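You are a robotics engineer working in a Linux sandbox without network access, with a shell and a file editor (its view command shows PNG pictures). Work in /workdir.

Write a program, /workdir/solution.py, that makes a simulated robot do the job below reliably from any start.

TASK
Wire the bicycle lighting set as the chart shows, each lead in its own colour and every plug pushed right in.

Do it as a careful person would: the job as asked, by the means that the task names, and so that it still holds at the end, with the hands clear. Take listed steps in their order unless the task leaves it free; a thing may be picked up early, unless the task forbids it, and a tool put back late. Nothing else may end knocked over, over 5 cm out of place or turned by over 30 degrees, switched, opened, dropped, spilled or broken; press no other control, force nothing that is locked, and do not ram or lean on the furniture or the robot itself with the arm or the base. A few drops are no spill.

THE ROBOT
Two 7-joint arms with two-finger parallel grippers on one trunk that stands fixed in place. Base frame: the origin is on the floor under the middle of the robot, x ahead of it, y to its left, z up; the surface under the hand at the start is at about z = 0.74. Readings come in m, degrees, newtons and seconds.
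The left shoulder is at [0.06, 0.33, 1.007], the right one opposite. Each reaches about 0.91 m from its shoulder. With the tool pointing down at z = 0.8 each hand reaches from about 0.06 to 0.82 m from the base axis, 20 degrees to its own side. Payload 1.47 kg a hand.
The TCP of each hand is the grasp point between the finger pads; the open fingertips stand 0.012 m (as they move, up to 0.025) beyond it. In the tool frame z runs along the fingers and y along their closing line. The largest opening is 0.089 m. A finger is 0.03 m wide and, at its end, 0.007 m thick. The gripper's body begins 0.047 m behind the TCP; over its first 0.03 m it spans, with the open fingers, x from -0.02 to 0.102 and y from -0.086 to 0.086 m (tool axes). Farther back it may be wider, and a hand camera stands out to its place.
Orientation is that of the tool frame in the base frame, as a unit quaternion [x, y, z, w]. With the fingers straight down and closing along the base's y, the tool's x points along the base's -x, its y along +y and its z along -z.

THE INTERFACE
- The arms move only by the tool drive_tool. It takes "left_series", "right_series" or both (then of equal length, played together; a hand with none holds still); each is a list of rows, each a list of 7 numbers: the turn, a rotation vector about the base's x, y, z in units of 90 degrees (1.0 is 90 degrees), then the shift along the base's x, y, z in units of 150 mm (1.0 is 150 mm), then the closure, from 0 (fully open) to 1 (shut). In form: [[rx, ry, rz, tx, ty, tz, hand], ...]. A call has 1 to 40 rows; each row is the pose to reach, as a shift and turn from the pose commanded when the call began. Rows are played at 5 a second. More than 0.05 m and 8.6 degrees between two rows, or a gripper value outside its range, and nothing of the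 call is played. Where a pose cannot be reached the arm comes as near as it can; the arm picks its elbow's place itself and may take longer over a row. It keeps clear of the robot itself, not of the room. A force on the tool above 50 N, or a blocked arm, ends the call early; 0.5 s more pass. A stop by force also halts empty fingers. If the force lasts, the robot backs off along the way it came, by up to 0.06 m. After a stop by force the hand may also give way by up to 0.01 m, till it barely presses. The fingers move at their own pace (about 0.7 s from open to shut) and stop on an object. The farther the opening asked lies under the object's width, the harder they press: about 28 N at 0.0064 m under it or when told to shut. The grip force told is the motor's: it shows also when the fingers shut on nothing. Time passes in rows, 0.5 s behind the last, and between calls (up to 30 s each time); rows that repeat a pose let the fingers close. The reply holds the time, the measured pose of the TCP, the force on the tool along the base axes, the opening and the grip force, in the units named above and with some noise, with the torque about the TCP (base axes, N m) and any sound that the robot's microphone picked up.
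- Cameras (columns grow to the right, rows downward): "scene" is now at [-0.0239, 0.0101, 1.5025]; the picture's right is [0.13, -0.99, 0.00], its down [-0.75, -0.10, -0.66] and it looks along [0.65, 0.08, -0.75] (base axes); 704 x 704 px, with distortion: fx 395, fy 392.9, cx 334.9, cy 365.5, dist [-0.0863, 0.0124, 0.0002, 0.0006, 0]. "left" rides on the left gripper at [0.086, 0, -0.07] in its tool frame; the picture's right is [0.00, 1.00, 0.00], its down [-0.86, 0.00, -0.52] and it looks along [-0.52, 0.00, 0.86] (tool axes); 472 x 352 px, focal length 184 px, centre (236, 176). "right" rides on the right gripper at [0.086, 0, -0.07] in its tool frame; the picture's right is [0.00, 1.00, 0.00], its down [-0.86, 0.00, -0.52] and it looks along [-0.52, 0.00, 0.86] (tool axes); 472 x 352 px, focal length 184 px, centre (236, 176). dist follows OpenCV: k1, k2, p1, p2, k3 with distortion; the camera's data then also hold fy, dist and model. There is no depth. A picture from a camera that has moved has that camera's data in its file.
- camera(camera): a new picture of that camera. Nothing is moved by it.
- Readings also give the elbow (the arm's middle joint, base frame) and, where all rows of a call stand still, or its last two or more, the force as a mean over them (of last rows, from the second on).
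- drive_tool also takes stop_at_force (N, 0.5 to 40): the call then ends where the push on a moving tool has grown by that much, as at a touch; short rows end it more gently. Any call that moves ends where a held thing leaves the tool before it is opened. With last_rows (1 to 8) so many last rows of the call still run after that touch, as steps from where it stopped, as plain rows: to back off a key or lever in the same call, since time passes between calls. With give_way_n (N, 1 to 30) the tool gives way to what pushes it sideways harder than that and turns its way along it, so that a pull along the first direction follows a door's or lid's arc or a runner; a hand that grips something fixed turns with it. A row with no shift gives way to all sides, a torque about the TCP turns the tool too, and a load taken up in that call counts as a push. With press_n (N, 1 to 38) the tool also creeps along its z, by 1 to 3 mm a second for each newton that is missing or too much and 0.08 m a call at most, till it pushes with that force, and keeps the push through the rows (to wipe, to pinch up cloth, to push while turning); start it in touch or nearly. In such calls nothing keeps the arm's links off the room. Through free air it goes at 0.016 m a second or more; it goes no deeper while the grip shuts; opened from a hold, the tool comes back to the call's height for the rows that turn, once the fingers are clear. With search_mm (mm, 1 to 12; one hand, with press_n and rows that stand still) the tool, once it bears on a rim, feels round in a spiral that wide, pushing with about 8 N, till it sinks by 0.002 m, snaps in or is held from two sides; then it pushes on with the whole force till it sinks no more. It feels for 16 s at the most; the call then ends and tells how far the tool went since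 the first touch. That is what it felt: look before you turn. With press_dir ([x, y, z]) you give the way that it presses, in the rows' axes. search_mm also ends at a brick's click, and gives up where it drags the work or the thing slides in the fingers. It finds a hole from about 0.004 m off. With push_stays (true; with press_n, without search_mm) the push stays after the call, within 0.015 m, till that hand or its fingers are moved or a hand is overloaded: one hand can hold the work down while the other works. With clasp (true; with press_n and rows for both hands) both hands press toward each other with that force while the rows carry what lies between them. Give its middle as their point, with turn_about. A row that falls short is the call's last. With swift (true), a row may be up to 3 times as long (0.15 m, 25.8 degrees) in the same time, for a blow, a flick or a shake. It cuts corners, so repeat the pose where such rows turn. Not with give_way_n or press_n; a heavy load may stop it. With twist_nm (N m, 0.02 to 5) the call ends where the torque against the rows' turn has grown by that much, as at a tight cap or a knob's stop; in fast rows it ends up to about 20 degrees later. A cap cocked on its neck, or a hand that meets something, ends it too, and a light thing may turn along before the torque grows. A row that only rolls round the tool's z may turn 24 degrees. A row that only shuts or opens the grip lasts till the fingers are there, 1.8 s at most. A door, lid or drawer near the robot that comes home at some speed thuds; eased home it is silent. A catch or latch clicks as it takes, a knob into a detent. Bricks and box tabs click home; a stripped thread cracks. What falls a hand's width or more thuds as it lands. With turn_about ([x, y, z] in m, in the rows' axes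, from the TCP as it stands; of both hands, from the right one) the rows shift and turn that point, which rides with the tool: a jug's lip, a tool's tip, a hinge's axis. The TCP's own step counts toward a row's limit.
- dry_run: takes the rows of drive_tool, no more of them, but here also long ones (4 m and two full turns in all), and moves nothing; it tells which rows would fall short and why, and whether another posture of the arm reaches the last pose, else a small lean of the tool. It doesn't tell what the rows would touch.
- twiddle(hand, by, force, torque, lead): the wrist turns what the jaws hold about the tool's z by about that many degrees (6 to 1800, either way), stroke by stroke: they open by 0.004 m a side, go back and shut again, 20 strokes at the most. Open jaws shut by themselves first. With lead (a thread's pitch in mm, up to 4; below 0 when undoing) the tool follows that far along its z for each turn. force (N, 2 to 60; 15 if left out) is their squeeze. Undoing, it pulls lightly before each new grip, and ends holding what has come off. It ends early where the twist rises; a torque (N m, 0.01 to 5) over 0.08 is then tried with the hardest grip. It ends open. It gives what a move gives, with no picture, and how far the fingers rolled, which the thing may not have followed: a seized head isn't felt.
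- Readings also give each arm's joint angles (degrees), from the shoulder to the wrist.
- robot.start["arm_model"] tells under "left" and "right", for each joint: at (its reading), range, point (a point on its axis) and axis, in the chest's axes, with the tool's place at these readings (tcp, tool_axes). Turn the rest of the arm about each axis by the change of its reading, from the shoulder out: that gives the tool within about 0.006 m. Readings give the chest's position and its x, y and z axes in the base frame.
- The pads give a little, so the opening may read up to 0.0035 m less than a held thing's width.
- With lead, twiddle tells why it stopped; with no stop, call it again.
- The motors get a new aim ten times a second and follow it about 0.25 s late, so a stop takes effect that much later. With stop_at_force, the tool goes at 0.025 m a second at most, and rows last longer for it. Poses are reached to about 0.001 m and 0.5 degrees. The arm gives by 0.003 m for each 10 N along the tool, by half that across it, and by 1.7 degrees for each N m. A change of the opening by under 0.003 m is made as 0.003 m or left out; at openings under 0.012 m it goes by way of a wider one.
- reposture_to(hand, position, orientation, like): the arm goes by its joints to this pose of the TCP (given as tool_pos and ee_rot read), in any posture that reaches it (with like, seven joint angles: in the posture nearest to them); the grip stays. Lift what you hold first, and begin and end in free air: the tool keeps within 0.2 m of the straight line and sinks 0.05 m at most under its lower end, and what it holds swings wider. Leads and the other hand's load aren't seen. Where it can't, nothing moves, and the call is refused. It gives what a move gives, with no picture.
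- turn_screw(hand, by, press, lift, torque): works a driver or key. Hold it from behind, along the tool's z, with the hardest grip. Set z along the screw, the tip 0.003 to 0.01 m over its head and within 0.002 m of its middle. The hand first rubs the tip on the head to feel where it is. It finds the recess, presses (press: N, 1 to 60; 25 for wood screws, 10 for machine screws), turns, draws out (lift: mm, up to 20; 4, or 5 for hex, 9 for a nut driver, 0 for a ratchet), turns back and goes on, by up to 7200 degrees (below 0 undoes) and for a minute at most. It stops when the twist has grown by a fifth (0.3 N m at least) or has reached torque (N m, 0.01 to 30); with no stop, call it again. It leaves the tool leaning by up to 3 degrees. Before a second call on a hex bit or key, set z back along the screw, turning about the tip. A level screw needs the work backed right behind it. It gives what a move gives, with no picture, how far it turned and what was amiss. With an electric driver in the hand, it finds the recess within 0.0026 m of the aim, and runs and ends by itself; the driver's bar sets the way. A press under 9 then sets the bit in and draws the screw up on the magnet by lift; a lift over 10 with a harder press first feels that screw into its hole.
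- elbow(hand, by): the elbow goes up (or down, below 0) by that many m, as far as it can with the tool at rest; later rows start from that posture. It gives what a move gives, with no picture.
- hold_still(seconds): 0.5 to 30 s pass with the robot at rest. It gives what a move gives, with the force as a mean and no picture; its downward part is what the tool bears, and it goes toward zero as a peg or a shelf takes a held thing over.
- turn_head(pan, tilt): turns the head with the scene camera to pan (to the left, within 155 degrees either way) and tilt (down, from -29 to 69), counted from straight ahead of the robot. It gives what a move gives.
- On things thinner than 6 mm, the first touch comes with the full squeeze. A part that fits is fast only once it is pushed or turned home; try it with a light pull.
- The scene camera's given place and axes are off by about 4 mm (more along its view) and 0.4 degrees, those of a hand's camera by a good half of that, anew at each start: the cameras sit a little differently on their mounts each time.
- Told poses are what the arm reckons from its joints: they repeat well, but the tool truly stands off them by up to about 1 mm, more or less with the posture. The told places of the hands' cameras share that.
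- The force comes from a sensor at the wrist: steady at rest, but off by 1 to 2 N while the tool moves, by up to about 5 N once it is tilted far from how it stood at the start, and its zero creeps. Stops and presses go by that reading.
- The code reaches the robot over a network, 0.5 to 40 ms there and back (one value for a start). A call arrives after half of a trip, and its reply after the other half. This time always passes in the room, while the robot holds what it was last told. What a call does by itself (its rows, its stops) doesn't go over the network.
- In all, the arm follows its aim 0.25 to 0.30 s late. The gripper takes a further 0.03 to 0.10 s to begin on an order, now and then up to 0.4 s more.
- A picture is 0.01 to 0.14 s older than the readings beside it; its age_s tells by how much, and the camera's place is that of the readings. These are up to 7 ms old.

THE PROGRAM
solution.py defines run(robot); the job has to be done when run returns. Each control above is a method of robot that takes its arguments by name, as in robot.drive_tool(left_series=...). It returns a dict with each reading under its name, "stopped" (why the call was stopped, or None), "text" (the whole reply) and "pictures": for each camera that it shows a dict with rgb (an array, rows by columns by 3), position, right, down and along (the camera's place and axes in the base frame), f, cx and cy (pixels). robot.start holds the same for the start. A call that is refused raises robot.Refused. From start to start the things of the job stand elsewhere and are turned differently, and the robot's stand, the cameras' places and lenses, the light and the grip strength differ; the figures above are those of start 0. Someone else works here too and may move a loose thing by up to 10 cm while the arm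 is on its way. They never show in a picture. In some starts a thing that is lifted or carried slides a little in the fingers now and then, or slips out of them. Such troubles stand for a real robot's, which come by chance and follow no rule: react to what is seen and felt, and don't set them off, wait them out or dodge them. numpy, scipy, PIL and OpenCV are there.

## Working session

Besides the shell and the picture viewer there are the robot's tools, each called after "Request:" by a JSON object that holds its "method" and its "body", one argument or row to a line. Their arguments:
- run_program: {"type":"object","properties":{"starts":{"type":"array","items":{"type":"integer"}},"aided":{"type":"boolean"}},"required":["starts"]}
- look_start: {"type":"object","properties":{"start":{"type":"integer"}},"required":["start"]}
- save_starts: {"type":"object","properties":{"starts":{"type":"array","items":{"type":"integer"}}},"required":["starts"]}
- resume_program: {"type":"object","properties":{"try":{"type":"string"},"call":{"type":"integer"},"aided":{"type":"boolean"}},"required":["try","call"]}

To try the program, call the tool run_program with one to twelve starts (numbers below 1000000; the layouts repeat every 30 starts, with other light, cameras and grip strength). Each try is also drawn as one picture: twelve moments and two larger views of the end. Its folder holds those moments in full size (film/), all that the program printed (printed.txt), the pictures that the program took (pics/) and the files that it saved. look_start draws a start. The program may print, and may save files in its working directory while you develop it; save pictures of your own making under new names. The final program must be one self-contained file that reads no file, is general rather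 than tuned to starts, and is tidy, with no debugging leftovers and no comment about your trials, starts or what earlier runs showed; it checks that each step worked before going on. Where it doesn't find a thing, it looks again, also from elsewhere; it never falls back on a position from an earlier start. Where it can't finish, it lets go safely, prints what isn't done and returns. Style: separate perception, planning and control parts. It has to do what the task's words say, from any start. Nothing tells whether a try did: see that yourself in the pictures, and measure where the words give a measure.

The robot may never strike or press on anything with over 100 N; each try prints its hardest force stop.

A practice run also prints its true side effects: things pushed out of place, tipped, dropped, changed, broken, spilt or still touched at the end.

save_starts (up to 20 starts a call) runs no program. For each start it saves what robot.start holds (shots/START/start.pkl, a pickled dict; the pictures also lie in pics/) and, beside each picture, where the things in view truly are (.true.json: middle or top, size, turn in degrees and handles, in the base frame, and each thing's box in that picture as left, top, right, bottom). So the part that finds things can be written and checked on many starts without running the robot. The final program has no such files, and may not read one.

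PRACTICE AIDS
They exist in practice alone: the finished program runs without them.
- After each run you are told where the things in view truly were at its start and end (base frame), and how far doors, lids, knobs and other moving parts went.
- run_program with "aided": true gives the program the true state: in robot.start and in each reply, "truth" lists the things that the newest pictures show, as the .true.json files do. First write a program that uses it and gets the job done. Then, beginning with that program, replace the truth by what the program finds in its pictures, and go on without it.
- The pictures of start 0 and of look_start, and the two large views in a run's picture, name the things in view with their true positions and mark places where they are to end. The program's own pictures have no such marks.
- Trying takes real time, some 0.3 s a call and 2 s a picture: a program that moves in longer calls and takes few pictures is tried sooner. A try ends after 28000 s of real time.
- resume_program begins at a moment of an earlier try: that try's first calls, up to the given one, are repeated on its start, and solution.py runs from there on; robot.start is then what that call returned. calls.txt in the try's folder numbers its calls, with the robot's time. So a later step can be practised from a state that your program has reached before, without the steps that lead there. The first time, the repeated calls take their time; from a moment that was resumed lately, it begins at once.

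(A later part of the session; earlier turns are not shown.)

```bash
cd /workdir; cat src/a_head.py src/b_perc.py
```

```text
"""Wire the bicycle lighting set as its chart shows.

The robot reads the chart and the labels, measures the sockets with its hand
cameras, and then takes the leads plug by plug: look, grip, carry, push home,
check.  Lengths are in metres, angles in degrees, forces in newtons.
"""
import itertools
from dataclasses import dataclass, replace
from functools import cached_property

import cv2
import numpy as np
from PIL import Image, ImageDraw, ImageFont
from scipy.optimize import least_squares, linear_sum_assignment
from scipy.spatial.transform import Rotation

# ============================================================================
# The parts and their measures
# ============================================================================

TABLE_Z = 0.74
TABLE_FRONT = 0.34                  # from the socket faces to the table's edge
TABLE_HALF_WIDTH = 0.60

# Sockets from left to right, as offsets from the middle of the board.
SOCKET_ALONG = np.array([350, 255, 160, 85, 51, 17, -17, -51, -85, -160, -255, -350]) / 1000
SOCKET_HEIGHT = 0.04
SWITCH_SOCKETS = (3, 4, 5, 6, 7, 8)
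DEVICE_SOCKETS = (0, 1, 2, 9, 10, 11)

# A device's name in the chart, and the label on its box.
DEVICES = {"DYNAMO": "DYNAMO", "BATTERY": "BATTERY", "SPEEDOMETER": "SPEEDO",
           "FRONT LAMP": "FRONT", "HORN": "HORN", "REAR LAMP": "REAR"}

# Hue, and chroma relative to the table's brightness, of the coloured leads.
TINTS = {"red": (2, 1.0), "orange": (24, 1.3), "yellow": (49, 1.35),
         "green": (133, 0.65), "blue": (221, 1.0)}
COLOURS = (*TINTS, "white")

PLUG_HALF = np.array([0.015, 0.0065, 0.0065])       # the body's half sizes
PLUG_ROUNDING = 0.002
PLUG_TIP = 0.025                    # from the body's middle to the pin's end
PLUG_REST_Z = TABLE_Z + PLUG_HALF[2]
# The sleeve and the start of the cord: place on the plug's axis, and radius.
PLUG_TAIL = np.array([(-0.018, 0.0041), (-0.0205, 0.0037), (-0.023, 0.0033),
                      (-0.028, 0.002), (-0.031, 0.002)])
CORD_LENGTH = 0.425
CORD_RADIUS = 0.002
CORD_Z = TABLE_Z + CORD_RADIUS
CORD_STEP = 0.006                   # between the points of a traced cord
# A lead springs back to a U.  Its left half, from the plug's middle to the bend.
HALF_LEAD = np.array([(0, 33), (-48, 34), (-71, 37), (-117, 49), (-141, 52), (-164, 50),
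                      (-186, 40), (-201, 23), (-206, 8)]) / 1000


def wrap(angle):
    return (angle + 180) % 360 - 180


def unit(vectors):
    return vectors / np.maximum(np.linalg.norm(vectors, axis=-1, keepdims=True), 1e-9)


def grid(*axes):
    """All combinations of the values given, one to a row."""
    return np.stack(np.meshgrid(*axes, indexing="ij"), -1).reshape(-1, len(axes))


def bearing(vectors):
    return np.degrees(np.arctan2(vectors[..., 1], vectors[..., 0]))


def cross(u, v):
    """The upward part of the cross product."""
    return u[..., 0] * v[..., 1] - u[..., 1] * v[..., 0]


def heading_axes(yaw, pitch):
    """Forward, left and up (as rows) of something with this heading and nose-up tilt."""
    yaw, pitch = np.broadcast_arrays(np.radians(yaw), np.radians(pitch))
    cy, sy, cp, sp = np.cos(yaw), np.sin(yaw), np.cos(pitch), np.sin(pitch)
    return np.stack([np.stack([cy * cp, sy * cp, sp], -1),
                     np.stack([-sy, cy, 0 * cy], -1),
                     np.stack([-cy * sp, -sy * sp, cp], -1)], -2)


@dataclass(frozen=True)
class Pose:
    """Where a plug's middle, or a hand's TCP, is and how it is turned."""
    x: float
    y: float
    z: float
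    yaw: float
    pitch: float = 0.0

    @property
    def position(self):
        return np.array([self.x, self.y, self.z])

    @property
    def numbers(self):
        return np.array([self.x, self.y, self.z, self.yaw, self.pitch])

    @property
    def axes(self):
        return heading_axes(self.yaw, self.pitch)

    def shifted(self, ahead=0.0, left=0.0, up=0.0):
        """Moved level along and across its heading, and straight up."""
        step = np.array([ahead, left, up]) @ heading_axes(self.yaw, 0)
        return Pose(*(self.position + step), self.yaw, self.pitch)

    def distance(self, other):
        return float(np.hypot(self.x - other.x, self.y - other.y))


def turned_round(pose):
    return replace(pose, yaw=wrap(pose.yaw + 180), pitch=-pose.pitch)


@dataclass(frozen=True)
class Board:
    """The middle of the line of socket faces, and the way that plugs go in."""
    x: float
    y: float
    yaw: float

    def point(self, depth, along, height):
        """Depth runs into the board, along to its left, height up from the table."""
        local = np.stack(np.broadcast_arrays(depth, along, height), -1)
        return local @ heading_axes(self.yaw, 0) + (self.x, self.y, TABLE_Z)

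    def local(self, points):
        return (points - np.array([self.x, self.y, TABLE_Z])) @ heading_axes(self.yaw, 0).T

    def pose(self, depth, along, height, turn=0.0, pitch=0.0):
        return Pose(*self.point(depth, along, height), self.yaw + turn, pitch)

    def seat(self, socket):
        """The pose of a plug that is right in."""
        return self.pose(-PLUG_HALF[0], SOCKET_ALONG[socket], SOCKET_HEIGHT)


# ============================================================================
# Perception
# ============================================================================

class View:
    """A picture with its camera's geometry, corrected by a shift and a turn of the mount."""

    def __init__(self, picture, correction=(0, 0, 0, 0, 0, 0)):
        self.rgb = np.asarray(picture["rgb"])
        axes = np.array([picture["right"], picture["down"], picture["along"]], float)
        self.position = np.array(picture["position"], float) + np.array(correction[:3]) @ axes
        self.axes = Rotation.from_rotvec(correction[3:]).as_matrix() @ axes
        self.focal = np.array([picture["f"], picture.get("fy", picture["f"])])
        self.centre = np.array([picture["cx"], picture["cy"]]) - 0.5
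        self.distortion = picture.get("dist")
        self._masks = {}

    def project(self, points):
        local = (points - self.position) @ self.axes.T
        flat = local[..., :2] / np.maximum(local[..., 2:], 1e-3)
        if self.distortion is not None:
            k1, k2, p1, p2, k3 = self.distortion
            x, y = flat[..., 0], flat[..., 1]
            r = np.minimum(x * x + y * y, 3)
            gain = 1 + r * (k1 + r * (k2 + r * k3))
            flat = np.stack([x * gain + 2 * p1 * x * y + p2 * (r + 2 * x * x),
                             y * gain + p1 * (r + 2 * y * y) + 2 * p2 * x * y], -1)
        return flat * self.focal + self.centre

    def sample(self, image, points, outside=0):
        """The image's values where these points of the room appear."""
        pixels = np.clip(self.project(points), -9, 9999).astype("f4").reshape(-1, 2)
        padded = np.resize(pixels, (len(pixels) // 1024 + 1, 1024, 2))
        values = cv2.remap(image, padded, None, cv2.INTER_LINEAR, borderValue=outside)
        values = values.reshape(-1, *image.shape[2:])[:len(pixels)]
        return values.reshape(points.shape[:-1] + image.shape[2:])

    def pixel_size(self, point):
        return float((point - self.position) @ self.axes[2]) / self.focal[0]

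    @cached_property
    def log_grey(self):
        return np.log(self.rgb.mean(2).astype("f4") + 15)


class TableView(View):
    """A view of the table before the board; the table's grey is its colour reference."""

    def __init__(self, picture, board, correction=(0, 0, 0, 0, 0, 0)):
        super().__init__(picture, correction)
        spots = grid(np.arange(-TABLE_FRONT + 0.02, -0.02, 0.006), np.arange(-0.55, 0.55, 0.006))
        seen = self.sample(self.rgb, board.point(*spots.T, 0))
        seen = seen[seen.min(1) > 0]
        if len(seen) < 50:
            seen = self.rgb.reshape(-1, 3)
        seen = seen[seen.sum(1) >= 0.6 * np.percentile(seen.sum(1), 75)]
        self.table_colour = np.maximum(np.median(seen, 0), 1).astype("f4")

    @cached_property
    def balanced(self):
        return self.rgb.astype("f4") / self.table_colour

    @cached_property
    def tint(self):
        return hue_and_chroma(self.balanced)

    @cached_property
    def light(self):
        """How brightly the table round each pixel is lit; 1 where nothing shades it."""
        grey = np.uint8(np.clip(self.balanced.mean(2) * 100, 0, 255))
        small = cv2.medianBlur(cv2.resize(grey, None, fx=0.25, fy=0.25), 15)
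        return np.maximum(cv2.resize(small, grey.shape[::-1]) / np.float32(100), 0.6)

    def mask(self, colour):
        """About 1 where the picture shows a lead of this colour, 0 on the bare table."""
        if colour not in self._masks:
            hue, chroma = self.tint
            if colour == "white":
                mask = (self.balanced.min(2) / self.light - 1) / 1.1 * np.clip(2 - chroma / 0.25, 0, 1)
            else:
                own, strength = TINTS[colour]
                likeness = np.clip(2.5 - 2 * abs(wrap(hue - own)) / (13 if own < 90 else 30), 0, 1)
                mask = likeness * chroma / strength / np.minimum(self.light, 1)
            self._masks[colour] = np.clip(mask, 0, 1.1).astype("f4")
        return self._masks[colour]

    def others(self, colour):
        """The same for the leads of all other colours."""
        return np.max([self.mask(other) for other in COLOURS if other != colour], 0)

    def on_level(self, points, z):
        """The points at height z that appear in the same places as these."""
        sight = points - self.position
        return self.position + sight * (z - self.position[2]) / sight[..., 2:]


def hue_and_chroma(rgb):
    a = rgb[..., 0] - (rgb[..., 1] + rgb[..., 2]) / 2
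    b = (rgb[..., 1] - rgb[..., 2]) * 0.866
    return np.degrees(np.arctan2(b, a)), np.hypot(a, b)


def blur(image, sigma):
    return cv2.GaussianBlur(image, (0, 0), sigma)


# ---- the board and its sockets ---------------------------------------------

def board_pattern():
    """Points on the board (depth, along, height), each with how light it looks."""
    points = []
    for socket, a in enumerate(SOCKET_ALONG):
        if socket in DEVICE_SOCKETS:
            for side in (-0.022, 0, 0.022):
                points += [(0, a + side, 0.034, -1), (0, a + side, 0.05, -1),
                           (-0.025, a + side, 0, 0.6)]
            points += [(0, a + side, 0.021, 0.2) for side in (-0.012, 0, 0.012)]
            points += [(-0.004, a + side, 0.012, 0.3) for side in (-0.046, 0.046)]
        else:
            points += [(0, a, 0.058, 1), (0, a + 0.017, 0.058, -0.3), (0, a - 0.017, 0.058, -0.3),
                       (0, a, 0.03, -0.3), (-0.025, a, 0, 0.6), (0.012, a, 0.071, 1)]
    return np.array(points)


def find_board(view):
    """The board to about a centimetre, from the head's view; None if it isn't seen."""
    pattern = board_pattern()
    lightness = unit(pattern[:, 3] - pattern[:, 3].mean())

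    def match(places, image):
        scores = []
        for part in np.array_split(places, len(places) // 8000 + 1):
            points = pattern[:, :3] @ heading_axes(part[:, 2], 0)
            points += np.c_[part[:, :2], np.full(len(part), TABLE_Z)][:, None]
            seen = view.sample(image, points)
            seen -= seen.mean(1, keepdims=True)
            scores.append(seen @ lightness / (np.linalg.norm(seen, axis=1) + 0.5))
        return np.concatenate(scores)

    places = grid(np.arange(0.45, 0.9, 0.008), np.arange(-0.3, 0.3, 0.012), np.arange(-24, 25, 2))
    best = places[np.argsort(-match(places, blur(view.log_grey, 1.5)))[:12]]
    steps = grid(*[np.arange(-4, 5)] * 3) * (0.002, 0.002, 0.3)
    places = (best[:, None] + steps).reshape(-1, 3)
    scores = match(places, blur(view.log_grey, 0.6))
    return Board(*places[scores.argmax()]) if scores.max() > 0.55 else None


def find_rings(view, board, reach):
    """The pixels of the socket mouths that lie within `reach` of where they are expected."""
    step, rim = 0.0005, 11
    steps = int(reach / step)
    radius = np.hypot(*np.meshgrid(*[np.arange(-rim, rim + 1) * step] * 2))
    across, up = np.meshgrid(*[np.arange(-steps - rim, steps + rim + 1) * step] * 2)
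    matches = {}
    for socket, along in enumerate(SOCKET_ALONG):
        mouth = board.point(0, along, SOCKET_HEIGHT)
        column, row = view.project(mouth)
        sight = board.local(mouth) - board.local(view.position)
        in_view = 10 < column < view.rgb.shape[1] - 10 and 10 < row < 0.85 * view.rgb.shape[0]
        if in_view and np.linalg.norm(sight) < min(0.32, 2 * sight[0]):
            shine = 1.0 if socket in DEVICE_SOCKETS else 0.25
            ring = np.select([radius < 0.0023, radius < 0.0034], [shine / 2 - 1, shine], 0)
            patch = view.sample(view.log_grey, board.point(0, along + across, SOCKET_HEIGHT + up))
            matches[socket] = cv2.matchTemplate(patch, blur(ring.astype("f4"), 1.2),
                                                cv2.TM_CCOEFF_NORMED)
    if not matches:
        return {}
    votes = sum(cv2.dilate(np.maximum(m, 0) ** 2, np.ones((5, 5))) for m in matches.values())
    rows, columns = np.indices(votes.shape)
    near = np.hypot(rows - rows.flat[votes.argmax()], columns - columns.flat[votes.argmax()]) <= 7
    rings = {}
    for socket, match in matches.items():
        i, j = np.unravel_index(np.where(near, match, -1).argmax(), match.shape)
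        around = match[max(i - 1, 0):i + 2, max(j - 1, 0):j + 2]
        if around.shape == (3, 3) and match[i, j] >= max(0.55, around.max()):
            offset = (np.array([j + peak(*around[1]), i + peak(*around[:, 1])]) - steps) * step
            rings[socket] = view.project(
                board.point(0, SOCKET_ALONG[socket] + offset[0], SOCKET_HEIGHT + offset[1]))
    return rings


def peak(before, top, after):
    """The summit of the parabola through three values, counted from the middle one."""
    return 0.5 * (before - after) / min(before - 2 * top + after, -1e-9)


def calibrate(pictures, board):
    """Fit the board's place and a hand camera's mounting to the socket mouths in its pictures.

    Returns both, or None if too few mouths agree.
    """
    def errors(values, sightings):
        fitted, correction = Board(*values[:3]), values[3:]
        parts = [correction * 90]
        for picture, rings in zip(pictures, sightings):
            view = View(picture, correction)
            parts += [view.project(fitted.point(0, SOCKET_ALONG[socket], SOCKET_HEIGHT)) - pixel
                      for socket, pixel in rings.items()]
        return np.concatenate(parts)

    values = np.r_[board.x, board.y, board.yaw, np.zeros(6)]
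    for reach, used in ((0.028, pictures[:1]), (0.009, pictures), (0.004, pictures)):
        sightings = [find_rings(View(p, values[3:]), Board(*values[:3]), reach) for p in used]
        fit = least_squares(errors, values, args=(sightings,), loss="soft_l1", f_scale=0.7,
                            x_scale=np.r_[0.003, 0.003, 0.2, [0.003] * 6])
< truncated lines 349-491 >
... no more: near 1 for a plug, 0.3 for a cord."""
    forward = plug.axes[0]
    across = unit(np.cross(forward, plug.position - view.position))
    spots = grid(np.linspace(-0.012, 0.012, 7), (-0.0045, 0, 0.0045))
    body = view.sample(view.mask(colour), plug.position + spots @ np.array([forward, across]))
    points, normals, weights = outline(plug.numbers[None], view.position)
    around = view.sample(view.mask(colour), points + 0.004 * normals)
    return float(body.mean() - (around * weights).sum())


def cord_behind(view, colour, plug):
    """How plainly a cord of its colour runs on from this plug's tail (0 to 1)."""
    back, bend = np.meshgrid(np.arange(0.002, 0.03, 0.002), np.linspace(-14, 14, 15))
    spots = np.stack([-PLUG_TIP - back, bend * back ** 2, -0.1 * back], -1)
    return float(view.sample(view.mask(colour), plug.position + spots @ plug.axes).mean(1).max())


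def find_plugs(view, board, colour):
    """The plugs of this colour that seem to lie on the table, each with a score, best first."""
    depth, along = np.meshgrid(np.arange(-TABLE_FRONT - 0.02, -0.018, 0.002),
                               np.arange(-TABLE_HALF_WIDTH, TABLE_HALF_WIDTH, 0.002))
    points = board.point(depth, along, PLUG_HALF[2])
    bulk = blur(view.sample(view.mask(colour), points), 2.2)
    tops = (bulk == cv2.dilate(bulk, np.ones((7, 7)))) & (bulk > 0.25)
    tops &= cv2.erode(bulk, np.ones((17, 17))) < 0.4 * bulk
    shifts = np.arange(-3, 4) * 0.003
    found = []
    for spot in points[tops][np.argsort(-bulk[tops])[:8]]:
        trials = grid(shifts, shifts, [0], np.arange(-180, 180, 12), [0]) + np.r_[spot, 0, 0]
        contrast = plug_contrast([view], colour, trials, 0.003)
        rough = Pose(*trials[contrast.argmax()])
        opposite = np.where(abs(wrap(trials[:, 3] - rough.yaw)) > 120, contrast, -1)
        ways = [fit_plug([view], colour, guess, (0.002, 0.002, 0, 5, 0))
                for guess in (rough, Pose(*trials[opposite.argmax()]))]
        plug = max(ways, key=lambda way: plug_contrast([view], colour, way.numbers[None], 0.002)[0]
                   + 0.3 * cord_behind(view, colour, way))
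        found.append((plug_score(view, colour, plug), plug))
    plugs = []
    for score, plug in sorted(found, key=lambda pair: -pair[0]):
        if board.local(plug.position)[0] < -0.012 and all(plug.distance(p) > 0.013 for _, p in plugs):
            plugs.append((score, plug))
    return plugs


def measure_plug(views, colour, rough):
    """A plug's pose from several views; level on the table unless it plainly isn't."""
    trials = np.array([(*views[0].on_level(rough.position, z), rough.yaw, pitch)
                       for z in np.arange(PLUG_REST_Z, TABLE_Z + 0.06, 0.002)
                       for pitch in range(-40, 41, 10)])
    free = Pose(*trials[plug_contrast(views, colour, trials, 0.002).argmax()])
    free = fit_plug(views, colour, free, (0.001, 0.001, 0.0015, 3, 4))
    raised = free.z - PLUG_REST_Z + PLUG_HALF[0] * abs(np.sin(np.radians(free.pitch))) > 0.0025
    if raised and free.z > PLUG_REST_Z:
        return free
    return fit_plug(views, colour, replace(free, z=PLUG_REST_Z, pitch=0), (0.002, 0.002, 0, 4, 0))


def seating_gap(view, colour, seat):
    """How far the plug in a socket stands out from its seat; None if no such plug is there."""
    gaps = np.arange(-0.003, 0.013, 0.00025)
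    trials = seat.numbers - np.outer(gaps, np.r_[seat.axes[0], 0, 0])
    gap = float(gaps[plug_contrast([view], colour, trials, 0).argmax()])
    return gap if plug_score(view, colour, seat.shifted(ahead=-gap)) > 0.4 else None


def trace_cord(view, colour, plug, length):
    """Points along a plug's cord, CORD_STEP apart, as far as it can be followed."""
    width = 2 * int(0.012 / view.pixel_size(plug.position)) + 1
    own, other = (np.clip(2 * cv2.morphologyEx(mask, cv2.MORPH_TOPHAT, np.ones((width, width))), 0, 1)
                  for mask in (view.mask(colour), view.others(colour)))
    turns = np.arange(-24, 25, 4)
    spread = np.outer(np.arange(-2, 3) * 0.001, plug.axes[1])
    paths = (plug.position - PLUG_TIP * plug.axes[0] + spread)[:, None]
    headings, bends, scores = np.full(5, plug.yaw + 180.0), np.zeros(5), np.zeros(5)
    seen, tail_height = np.zeros((5, 1)), paths[0, 0, 2] - CORD_Z
    for step in range(1, int(length / CORD_STEP) + 1):
        heading = headings[:, None] + turns
        points = paths[:, -1:] + CORD_STEP * heading_axes(heading, 0)[..., 0, :]
        points[..., 2] = CORD_Z + tail_height * np.cos(min(step * CORD_STEP / 0.12, 1) * np.pi / 2) ** 2
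        gaps = np.linalg.norm(points[:, :, None, :2] - paths[:, None, :-6, :2], axis=3)
        evidence = view.sample(own, points) * (gaps.min(2, initial=1) > 0.005)
        score = (scores[:, None] + np.maximum(evidence, 0.4 * view.sample(other, points))
                 - ((turns - 0.6 * bends[:, None]) / 22) ** 2)
        ranking = np.argsort(-score.ravel())
        cells = np.round(np.dstack([points[..., :2] / 0.002, heading / 10])).astype(int) @ (1, 1 << 12, 1 << 24)
        firsts = np.sort(np.unique(cells.ravel()[ranking], return_index=True)[1])
        kept = np.unravel_index(ranking[firsts[:120]], score.shape)
        paths = np.concatenate([paths[kept[0]], points[kept][:, None]], 1)
        seen = np.c_[seen[kept[0]], evidence[kept]]
        headings, bends, scores = heading[kept], turns[kept[1]], score[kept]
    return paths[0][:max(np.cumsum(seen[0] - 0.25).argmax(), 3) + 1]


def plug_ahead(cord):
    """The plug that the last points of a traced lead would be."""
    way = unit(cord[-1] - cord[-4])
    return Pose(*(cord[-1] - 0.012 * way)[:2], PLUG_REST_Z, bearing(way))


def facing(view, colour, plug):
    """A plug, turned round if its cord leaves at the other end."""
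    ways = [plug, fit_plug([view], colour, turned_round(plug), (0.002, 0.002, 0, 5, 0))]
    cords = [trace_cord(view, colour, way, 0.1) for way in ways]
    ahead, behind = (view.sample(view.mask(colour), cord[2:]).sum() for cord in cords[::-1])
    return ways[int(ahead > 2 * behind)]


@dataclass
class Lead:
    """A lead as it lies: its cord runs from the first end to the second."""
    colour: str
    ends: list                      # the poses of its two plugs
    sockets: list                   # for each end, the socket that it is in, or None
    hidden: list                    # for each end, whether it is only inferred from the cord
    cord: np.ndarray

    @property
    def loose(self):
        return [end for end in (0, 1) if self.sockets[end] is None]

    @cached_property
    def points(self):
        """Along the whole lead, from pin to pin."""
        first, second = (end.position + np.outer(np.arange(0.024, -0.02, -CORD_STEP), end.axes[0])
                         for end in self.ends)
        return np.vstack([first, self.cord, second[::-1]])

    @property
    def turning(self):
        """1 if it bends to the left on its way from the first end, else -1."""
        points = self.points - self.points[0]
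        return 1 if cross(points[:-1], points[1:]).sum() > 0 else -1


def bare_end(view, board, colour):
    """Where a cord of this colour ends, when none of its plugs shows; None if no cord does."""
    tries = grid(np.arange(-TABLE_FRONT, -0.03, 0.004), np.arange(-0.58, 0.58, 0.004), [0.002])
    points = board.point(*tries.T)
    points = points[np.argsort(-view.sample(view.mask(colour), points))[:3000:10]]
    axes = heading_axes(np.arange(0, 180, 10), 0)
    lines = points[:, None, None] + np.linspace(-0.015, 0.015, 7)[:, None] * axes[:, None, 0]
    left, middle, right = (view.sample(view.mask(colour), lines + aside * axes[:, None, 1]).mean(2)
                           for aside in (0.008, 0, -0.008))
    ridge = middle - np.maximum(left, right)
    best, turn = np.unravel_index(ridge.argmax(), ridge.shape)
    if ridge.max() < 0.25:
        return None
    start = Pose(*points[best], 10 * turn).shifted(ahead=PLUG_TIP)
    return plug_ahead(trace_cord(view, colour, start, CORD_LENGTH))


def find_lead(view, board, colour, seated):
    """The lead of this colour, which is plugged into the sockets `seated`; None if it isn't seen."""
    ends = [board.seat(socket) for socket in seated]
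    if len(ends) < 2:
        plugs = [plug for score, plug in find_plugs(view, board, colour) if score > 0.38]
        ends += [facing(view, colour, plug) for plug in plugs[:2 - len(ends)]]
    sockets, hidden = (list(seated) + [None, None])[:2], [len(ends) < 1, len(ends) < 2]
    ends = ends or [bare_end(view, board, colour)]
    if ends[0] is None:
        return None
    if len(ends) == 1:
        cord = trace_cord(view, colour, ends[0], CORD_LENGTH + 0.06)
        return Lead(colour, [ends[0], plug_ahead(cord)], sockets, hidden, cord[:max(len(cord) - 6, 2)])
    first, second = (trace_cord(view, colour, end, 0.65 * CORD_LENGTH) for end in ends)
    lengths = (np.arange(len(first))[:, None] + np.arange(len(second))) * CORD_STEP
    gaps = np.linalg.norm(first[:, None] - second, axis=2)
    i, j = np.unravel_index((gaps + 0.2 * abs(lengths + gaps - CORD_LENGTH)).argmin(), gaps.shape)
    bridge = np.linspace(first[i], second[j], int(gaps[i, j] / CORD_STEP) + 2)[:-1]
    return Lead(colour, ends, sockets, hidden, np.vstack([first[:i], bridge, second[j::-1]]))


def crossings(view, lead, other):
    """For each place where two leads cross: how surely `other` is the upper one (-1 to 1)."""
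    mine, theirs = (view.on_level(each.points, CORD_Z) for each in (lead, other))
    a, b = np.diff(mine[:, :2], axis=0)[:, None], np.diff(theirs[:, :2], axis=0)
    between = theirs[:-1, :2] - mine[:-1, None, :2]
    area = cross(a, b) + 1e-15
    s, t = cross(between, b) / area, cross(between, a) / area
    looks = np.array([np.median(view.sample(view.balanced, each.cord), 0) - 1 for each in (lead, other)])

    def showing(which, place, way):
        """The least share of a lead's colour along its way through a place."""
        spots = grid(np.arange(-0.006, 0.0061, 0.001), np.arange(-0.002, 0.0021, 0.001))
        colours = view.sample(view.balanced, place + spots @ np.array([(*way, 0), (-way[1], way[0], 0)]))
        return ((colours - 1) @ np.linalg.pinv(looks))[:, which].reshape(13, 5).max(1).min()

    found = []
    for i, j in zip(*np.nonzero((s >= 0) & (s < 1) & (t >= 0) & (t < 1))):
        place = mine[i] + s[i, j] * (mine[i + 1] - mine[i])
        upper = showing(1, place, unit(b[j])) - showing(0, place, unit(a[i, 0]))
        found.append(float(np.clip(3 * upper, -1, 1)))
    return found


class Layout:
    """The leads as they lie at one moment, and the free room between them."""

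    CELL = 0.003

    def __init__(self, scene, board, leads):
        self.scene, self.board, self.leads = scene, board, leads
        self._room = {}

    def room(self, colour, points):
        """How far these points are from the nearest lead of another colour."""
        corner = np.array([-TABLE_FRONT - 0.12, -TABLE_HALF_WIDTH])
        if colour not in self._room:
            depth, along = np.meshgrid(np.arange(corner[0], -0.02, self.CELL),
                                       np.arange(corner[1], TABLE_HALF_WIDTH, self.CELL), indexing="ij")
            seen = self.scene.sample(self.scene.others(colour), self.board.point(depth, along, 0.002))
            free = np.uint8((seen < 0.33) | (depth < 0.01 - TABLE_FRONT))
            for lead in self.leads.values():
                if lead.colour != colour:
                    cells = (self.board.local(lead.points)[:, :2] - corner) / self.CELL
                    cv2.polylines(free, [np.int32(np.round(cells[:, ::-1]))], False, 0)
            self._room[colour] = cv2.distanceTransform(free, cv2.DIST_L2, 5) * self.CELL
        cells = np.round((self.board.local(points)[..., :2] - corner) / self.CELL).astype(int)
        cells = np.clip(cells, 0, np.array(self._room[colour].shape) - 1)
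        return self._room[colour][cells[..., 0], cells[..., 1]]

    def lies_over(self, upper, lower):
        """How surely one lead lies over another somewhere (-1 to 1)."""
        return max(crossings(self.scene, self.leads[lower], self.leads[upper]), default=-1)


def measure_cord(views, colour, rough):
    """The pose of the piece of cord near `rough`, from several views; None if there is none."""
    tries = grid(np.arange(-0.018, 0.0181, 0.001), np.arange(-0.03, 0.04, 0.001), np.arange(-30, 31, 6))
    middles = rough.position + tries[:, :1] * rough.axes[1]
    middles[:, 2] = CORD_Z + tries[:, 1]
    axes = heading_axes(rough.yaw + tries[:, 2], 0)
    points = middles[:, None] + np.linspace(-0.01, 0.01, 7)[:, None] * axes[:, None, 0]
    ridges = []
    for view in views:
        left, middle, right = (view.sample(blur(view.mask(colour), 1), points + aside * axes[:, None, 1]).mean(1)
                               for aside in (0.004, 0, -0.004))
        ridges.append(middle - (left + right) / 2)
    scores = (np.min(ridges, 0) + np.mean(ridges, 0)) / 2
    best = (scores - 3 * abs(tries[:, 1])).argmax()
    return Pose(*middles[best], rough.yaw + tries[best, 2]) if np.min(ridges, 0)[best] > 0.15 else None


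@dataclass(frozen=True)
class Surroundings:
    """What lies where the fingers are to go for a thing."""
    covered: bool                   # something runs right over it
    high: bool                      # something passes beside it, higher than its top
    low: bool                       # something lies beside it, lower than its top


def surroundings(views, colour, pose, radius):
    """Look round a plug or a piece of cord for places that show the same lead in all views."""
    heights = np.arange(CORD_Z, pose.z + 0.05, 0.002)
    spots = grid(np.arange(-0.017, 0.0171, 0.001), np.arange(-0.0175, 0.018, 0.001), heights)
    points = spots @ heading_axes(pose.yaw, 0) + (pose.x, pose.y, 0)
    shows = {each: np.array([view.sample(view.mask(each), points) > 0.4 for view in views])
             for each in COLOURS}
    own = shows.pop(colour)
    hidden = own & (spots[:, 2] < pose.z)
    foreign = np.any([(seen | hidden).all(0) & (seen.sum(0) >= 2) for seen in shows.values()], 0)
    own = own.all(0) & (abs(spots[:, 1]) > max(radius + 0.004, 0.008))

    def levels(filled):
        """For each spot on the table, the middle height of what is over it; nan if nothing is."""
        filled = filled.reshape(-1, len(heights))
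        return np.where(filled.any(1), filled @ heights / np.maximum(filled.sum(1), 1), np.nan)

    def present(found):
        return bool(found.sum() >= 8)

    left, level, top = spots[::len(heights), 1], levels(foreign | own), pose.z + radius
    own_over = levels(own) > top - 0.002
    return Surroundings(
        covered=(present((level > top) & (abs(left) < 0.005))
                 or present(own_over & (left > 0)) and present(own_over & (left < 0))),
        high=present(level > top + 0.003),
        low=present((level <= top + 0.003) & (level > pose.z - radius - 0.008)))
```

```bash
cd /workdir; sed -n 200,352p src/b_perc.py
```

```text
    values = np.r_[board.x, board.y, board.yaw, np.zeros(6)]
    for reach, used in ((0.028, pictures[:1]), (0.009, pictures), (0.004, pictures)):
        sightings = [find_rings(View(p, values[3:]), Board(*values[:3]), reach) for p in used]
        fit = least_squares(errors, values, args=(sightings,), loss="soft_l1", f_scale=0.7,
                            x_scale=np.r_[0.003, 0.003, 0.2, [0.003] * 6])
        values = fit.x
    agreeing = np.sum(np.linalg.norm(fit.fun[6:].reshape(-1, 2), axis=1) < 1)
    if agreeing < 10 or sum(len(rings) >= 2 for rings in sightings) < 3:
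        return None
    return Board(*values[:3]), values[3:]


# ---- the chart and the labels ----------------------------------------------

def lettering(word):
    """A word as it would be printed, cut to its ink."""
    sheet = Image.new("L", (520, 80))
    ImageDraw.Draw(sheet).text((10, 10), word, 255, ImageFont.load_default(48), stroke_width=1)
    return np.asarray(sheet.crop(sheet.getbbox()), "f4")


def word_score(ink, word):
    """How well a word, at the best size and place, matches the writing on a patch."""
    def strokes(image):
        return blur(image, 1.3) - blur(image, 5)

    letters, patch = lettering(word), strokes(np.pad(ink.astype("f4"), 8, "edge"))
    best = -1
    for height, width in itertools.product(range(12, 29, 2), range(60, ink.shape[1], 3)):
        if 0.55 < width / height / len(word) < 1.25:
            pattern = np.pad(cv2.resize(letters, (width, height), interpolation=cv2.INTER_AREA), ((2, 2), (6, 6)))
            best = max(best, cv2.matchTemplate(patch, strokes(pattern), cv2.TM_CCOEFF_NORMED).max())
    return best


def assign(scores, margin):
    """The best one-to-one choice of a column for each row; None if a swap is nearly as good."""
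    rows, columns = linear_sum_assignment(-scores)
    chosen = scores[:, columns]
    loss = np.diag(chosen)[:, None] + np.diag(chosen) - chosen - chosen.T
    return list(columns) if loss[np.triu_indices(len(rows), 1)].min() >= margin else None


def read_words(inks, words):
    """Which of the words each of the patches shows, or None."""
    order = assign(np.array([[word_score(ink, word) for word in words] for ink in inks]), 0.12)
    return order and [words[i] for i in order]


def chart_picture(view, board):
    """The card behind the board, seen square on, 480 by 360."""
    def wall(column, row):
        return view.sample(view.rgb, board.point(0.09, 0.36 - 0.002 * column, 0.46 - 0.002 * row))

    grey = wall(*np.meshgrid(np.arange(360), np.arange(195))).min(2)
    _, light = cv2.threshold(blur(grey, 1), 0, 1, cv2.THRESH_OTSU)
    paper = np.uint8(grey > 0.72 * np.percentile(grey[light > 0], 70))
    outlines, _ = cv2.findContours(paper, cv2.RETR_EXTERNAL, cv2.CHAIN_APPROX_NONE)
    card = cv2.drawContours(0 * paper, [max(outlines, key=cv2.contourArea)], -1, 1, -1)
    card = cv2.morphologyEx(card, cv2.MORPH_CLOSE, np.ones((3, 3)))
    rows, columns = np.nonzero(cv2.morphologyEx(card, cv2.MORPH_OPEN, np.ones((15, 15))))
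    if len(rows) < 5000:
        return None
    ends = [np.argmax(a * columns + b * rows) for a, b in ((-1, -1), (1, -1), (1, 1), (-1, 1))]
    warp = cv2.getPerspectiveTransform(np.float32([(0, 0), (480, 0), (480, 360), (0, 360)]),
                                       np.float32(np.c_[columns[ends], rows[ends]]))
    pixels = np.stack(np.meshgrid(np.arange(480), np.arange(360)), -1).astype("f4")
    return wall(*np.moveaxis(cv2.perspectiveTransform(pixels, warp), -1, 0))


def read_chart(view, board):
    """(colour, device) for each numbered socket of the switch box, or None."""
    card = chart_picture(view, board)
    if card is None:
        return None
    card = card / np.maximum(np.percentile(card.reshape(-1, 3), 75, axis=0), 1).astype("f4")
    ink = 1 - card.mean(2)
    likeness, names = [], []
    for middle in 72 + 50 * np.arange(len(SWITCH_SOCKETS)):
        drawn = card[middle + 1:middle + 18, 75:270].reshape(-1, 3)
        strongest = drawn[np.argsort(hue_and_chroma(drawn)[1])[-300:]].mean(0)
        hue, chroma = hue_and_chroma(strongest)
        coloured = min(chroma / 0.25, 1)
        likeness.append([coloured / (1 + (wrap(hue - own) / 15) ** 2) for own, _ in TINTS.values()]
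                        + [1 - coloured])
        names.append(ink[middle - 20:middle + 28, 270:470])
    colours, devices = assign(np.array(likeness), 0.3), read_words(names, list(DEVICES))
    if not colours or not devices:
        return None
    return [(COLOURS[colour], device) for colour, device in zip(colours, devices)]


def label_ink(view, board, socket):
    across, up = np.meshgrid(np.arange(0.033, -0.033, -0.0004), np.arange(0.034, 0.011, -0.0004))
    return view.sample(view.rgb, board.point(0, SOCKET_ALONG[socket] + across, up)).min(2)


# ---- plugs and cords -------------------------------------------------------

def outline(poses, eye):
    """Points on the outlines of plugs as seen from `eye`, their outward normals and weights."""
    centres, axes = poses[:, :3], heading_axes(poses[:, 3], poses[:, 4])
    sight = unit(np.einsum("nij,nj->ni", axes, centres - eye))
    core = PLUG_HALF - PLUG_ROUNDING
    points, normals, weights = [], [], []
    for axis, count in enumerate((7, 4, 3)):
        edge = np.eye(3)[axis]
        across = np.cross(edge, sight)
        for normal in (unit(across), -unit(across)):
            corner = np.sign(normal) * core + PLUG_ROUNDING * normal
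            places = [corner + t * core * edge for t in np.linspace(-0.9, 0.9, count)]
            if axis == 0:
                places += [t * edge + radius * normal for t, radius in PLUG_TAIL]
            points += places
            normals += [normal] * len(places)
            weights += [np.linalg.norm(across, axis=1) * core[axis] / count] * len(places)
    points, normals, weights = (np.stack(part, 1) for part in (points, normals, weights))
    return centres[:, None] + points @ axes, normals @ axes, weights / weights.sum(1, keepdims=True)


def plug_contrast(views, colour, poses, band):
    """How much more of the colour lies just inside these plugs' outlines than just outside."""
    total = 0
    for view in views:
        points, normals, weights = outline(poses, view.position)
        step = normals * max(band, 1.2 * view.pixel_size(poses[0, :3]))
        mask = view.mask(colour)
        contrast = view.sample(mask, points - step) - view.sample(mask, points + step)
        total = total + (contrast * weights).sum(1)
    return total / len(views)


def fit_plug(views, colour, plug, steps):
    """Climb from `plug` to the pose that fits best; `steps` are the first strides for its five numbers."""
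    strides = grid(*[(0, -step, step) if step else (0,) for step in steps])
    numbers = plug.numbers
    for scale, band in ((1, 0.002), (0.5, 0), (0.25, 0), (0.1, 0)):
        for _ in range(4):
            trials = numbers + scale * strides
            best = plug_contrast(views, colour, trials, band).argmax()
            numbers = trials[best]
            if best == 0:
                break
    return Pose(*numbers[:3], wrap(numbers[3]), numbers[4])


def plug_score(view, colour, plug):
    """How well the colour fills this plug's body and no more: near 1 for a plug, 0.3 for a cord."""
    forward = plug.axes[0]
    across = unit(np.cross(forward, plug.position - view.position))
    spots = grid(np.linspace(-0.012, 0.012, 7), (-0.0045, 0, 0.0045))
    body = view.sample(view.mask(colour), plug.position + spots @ np.array([forward, across]))
```

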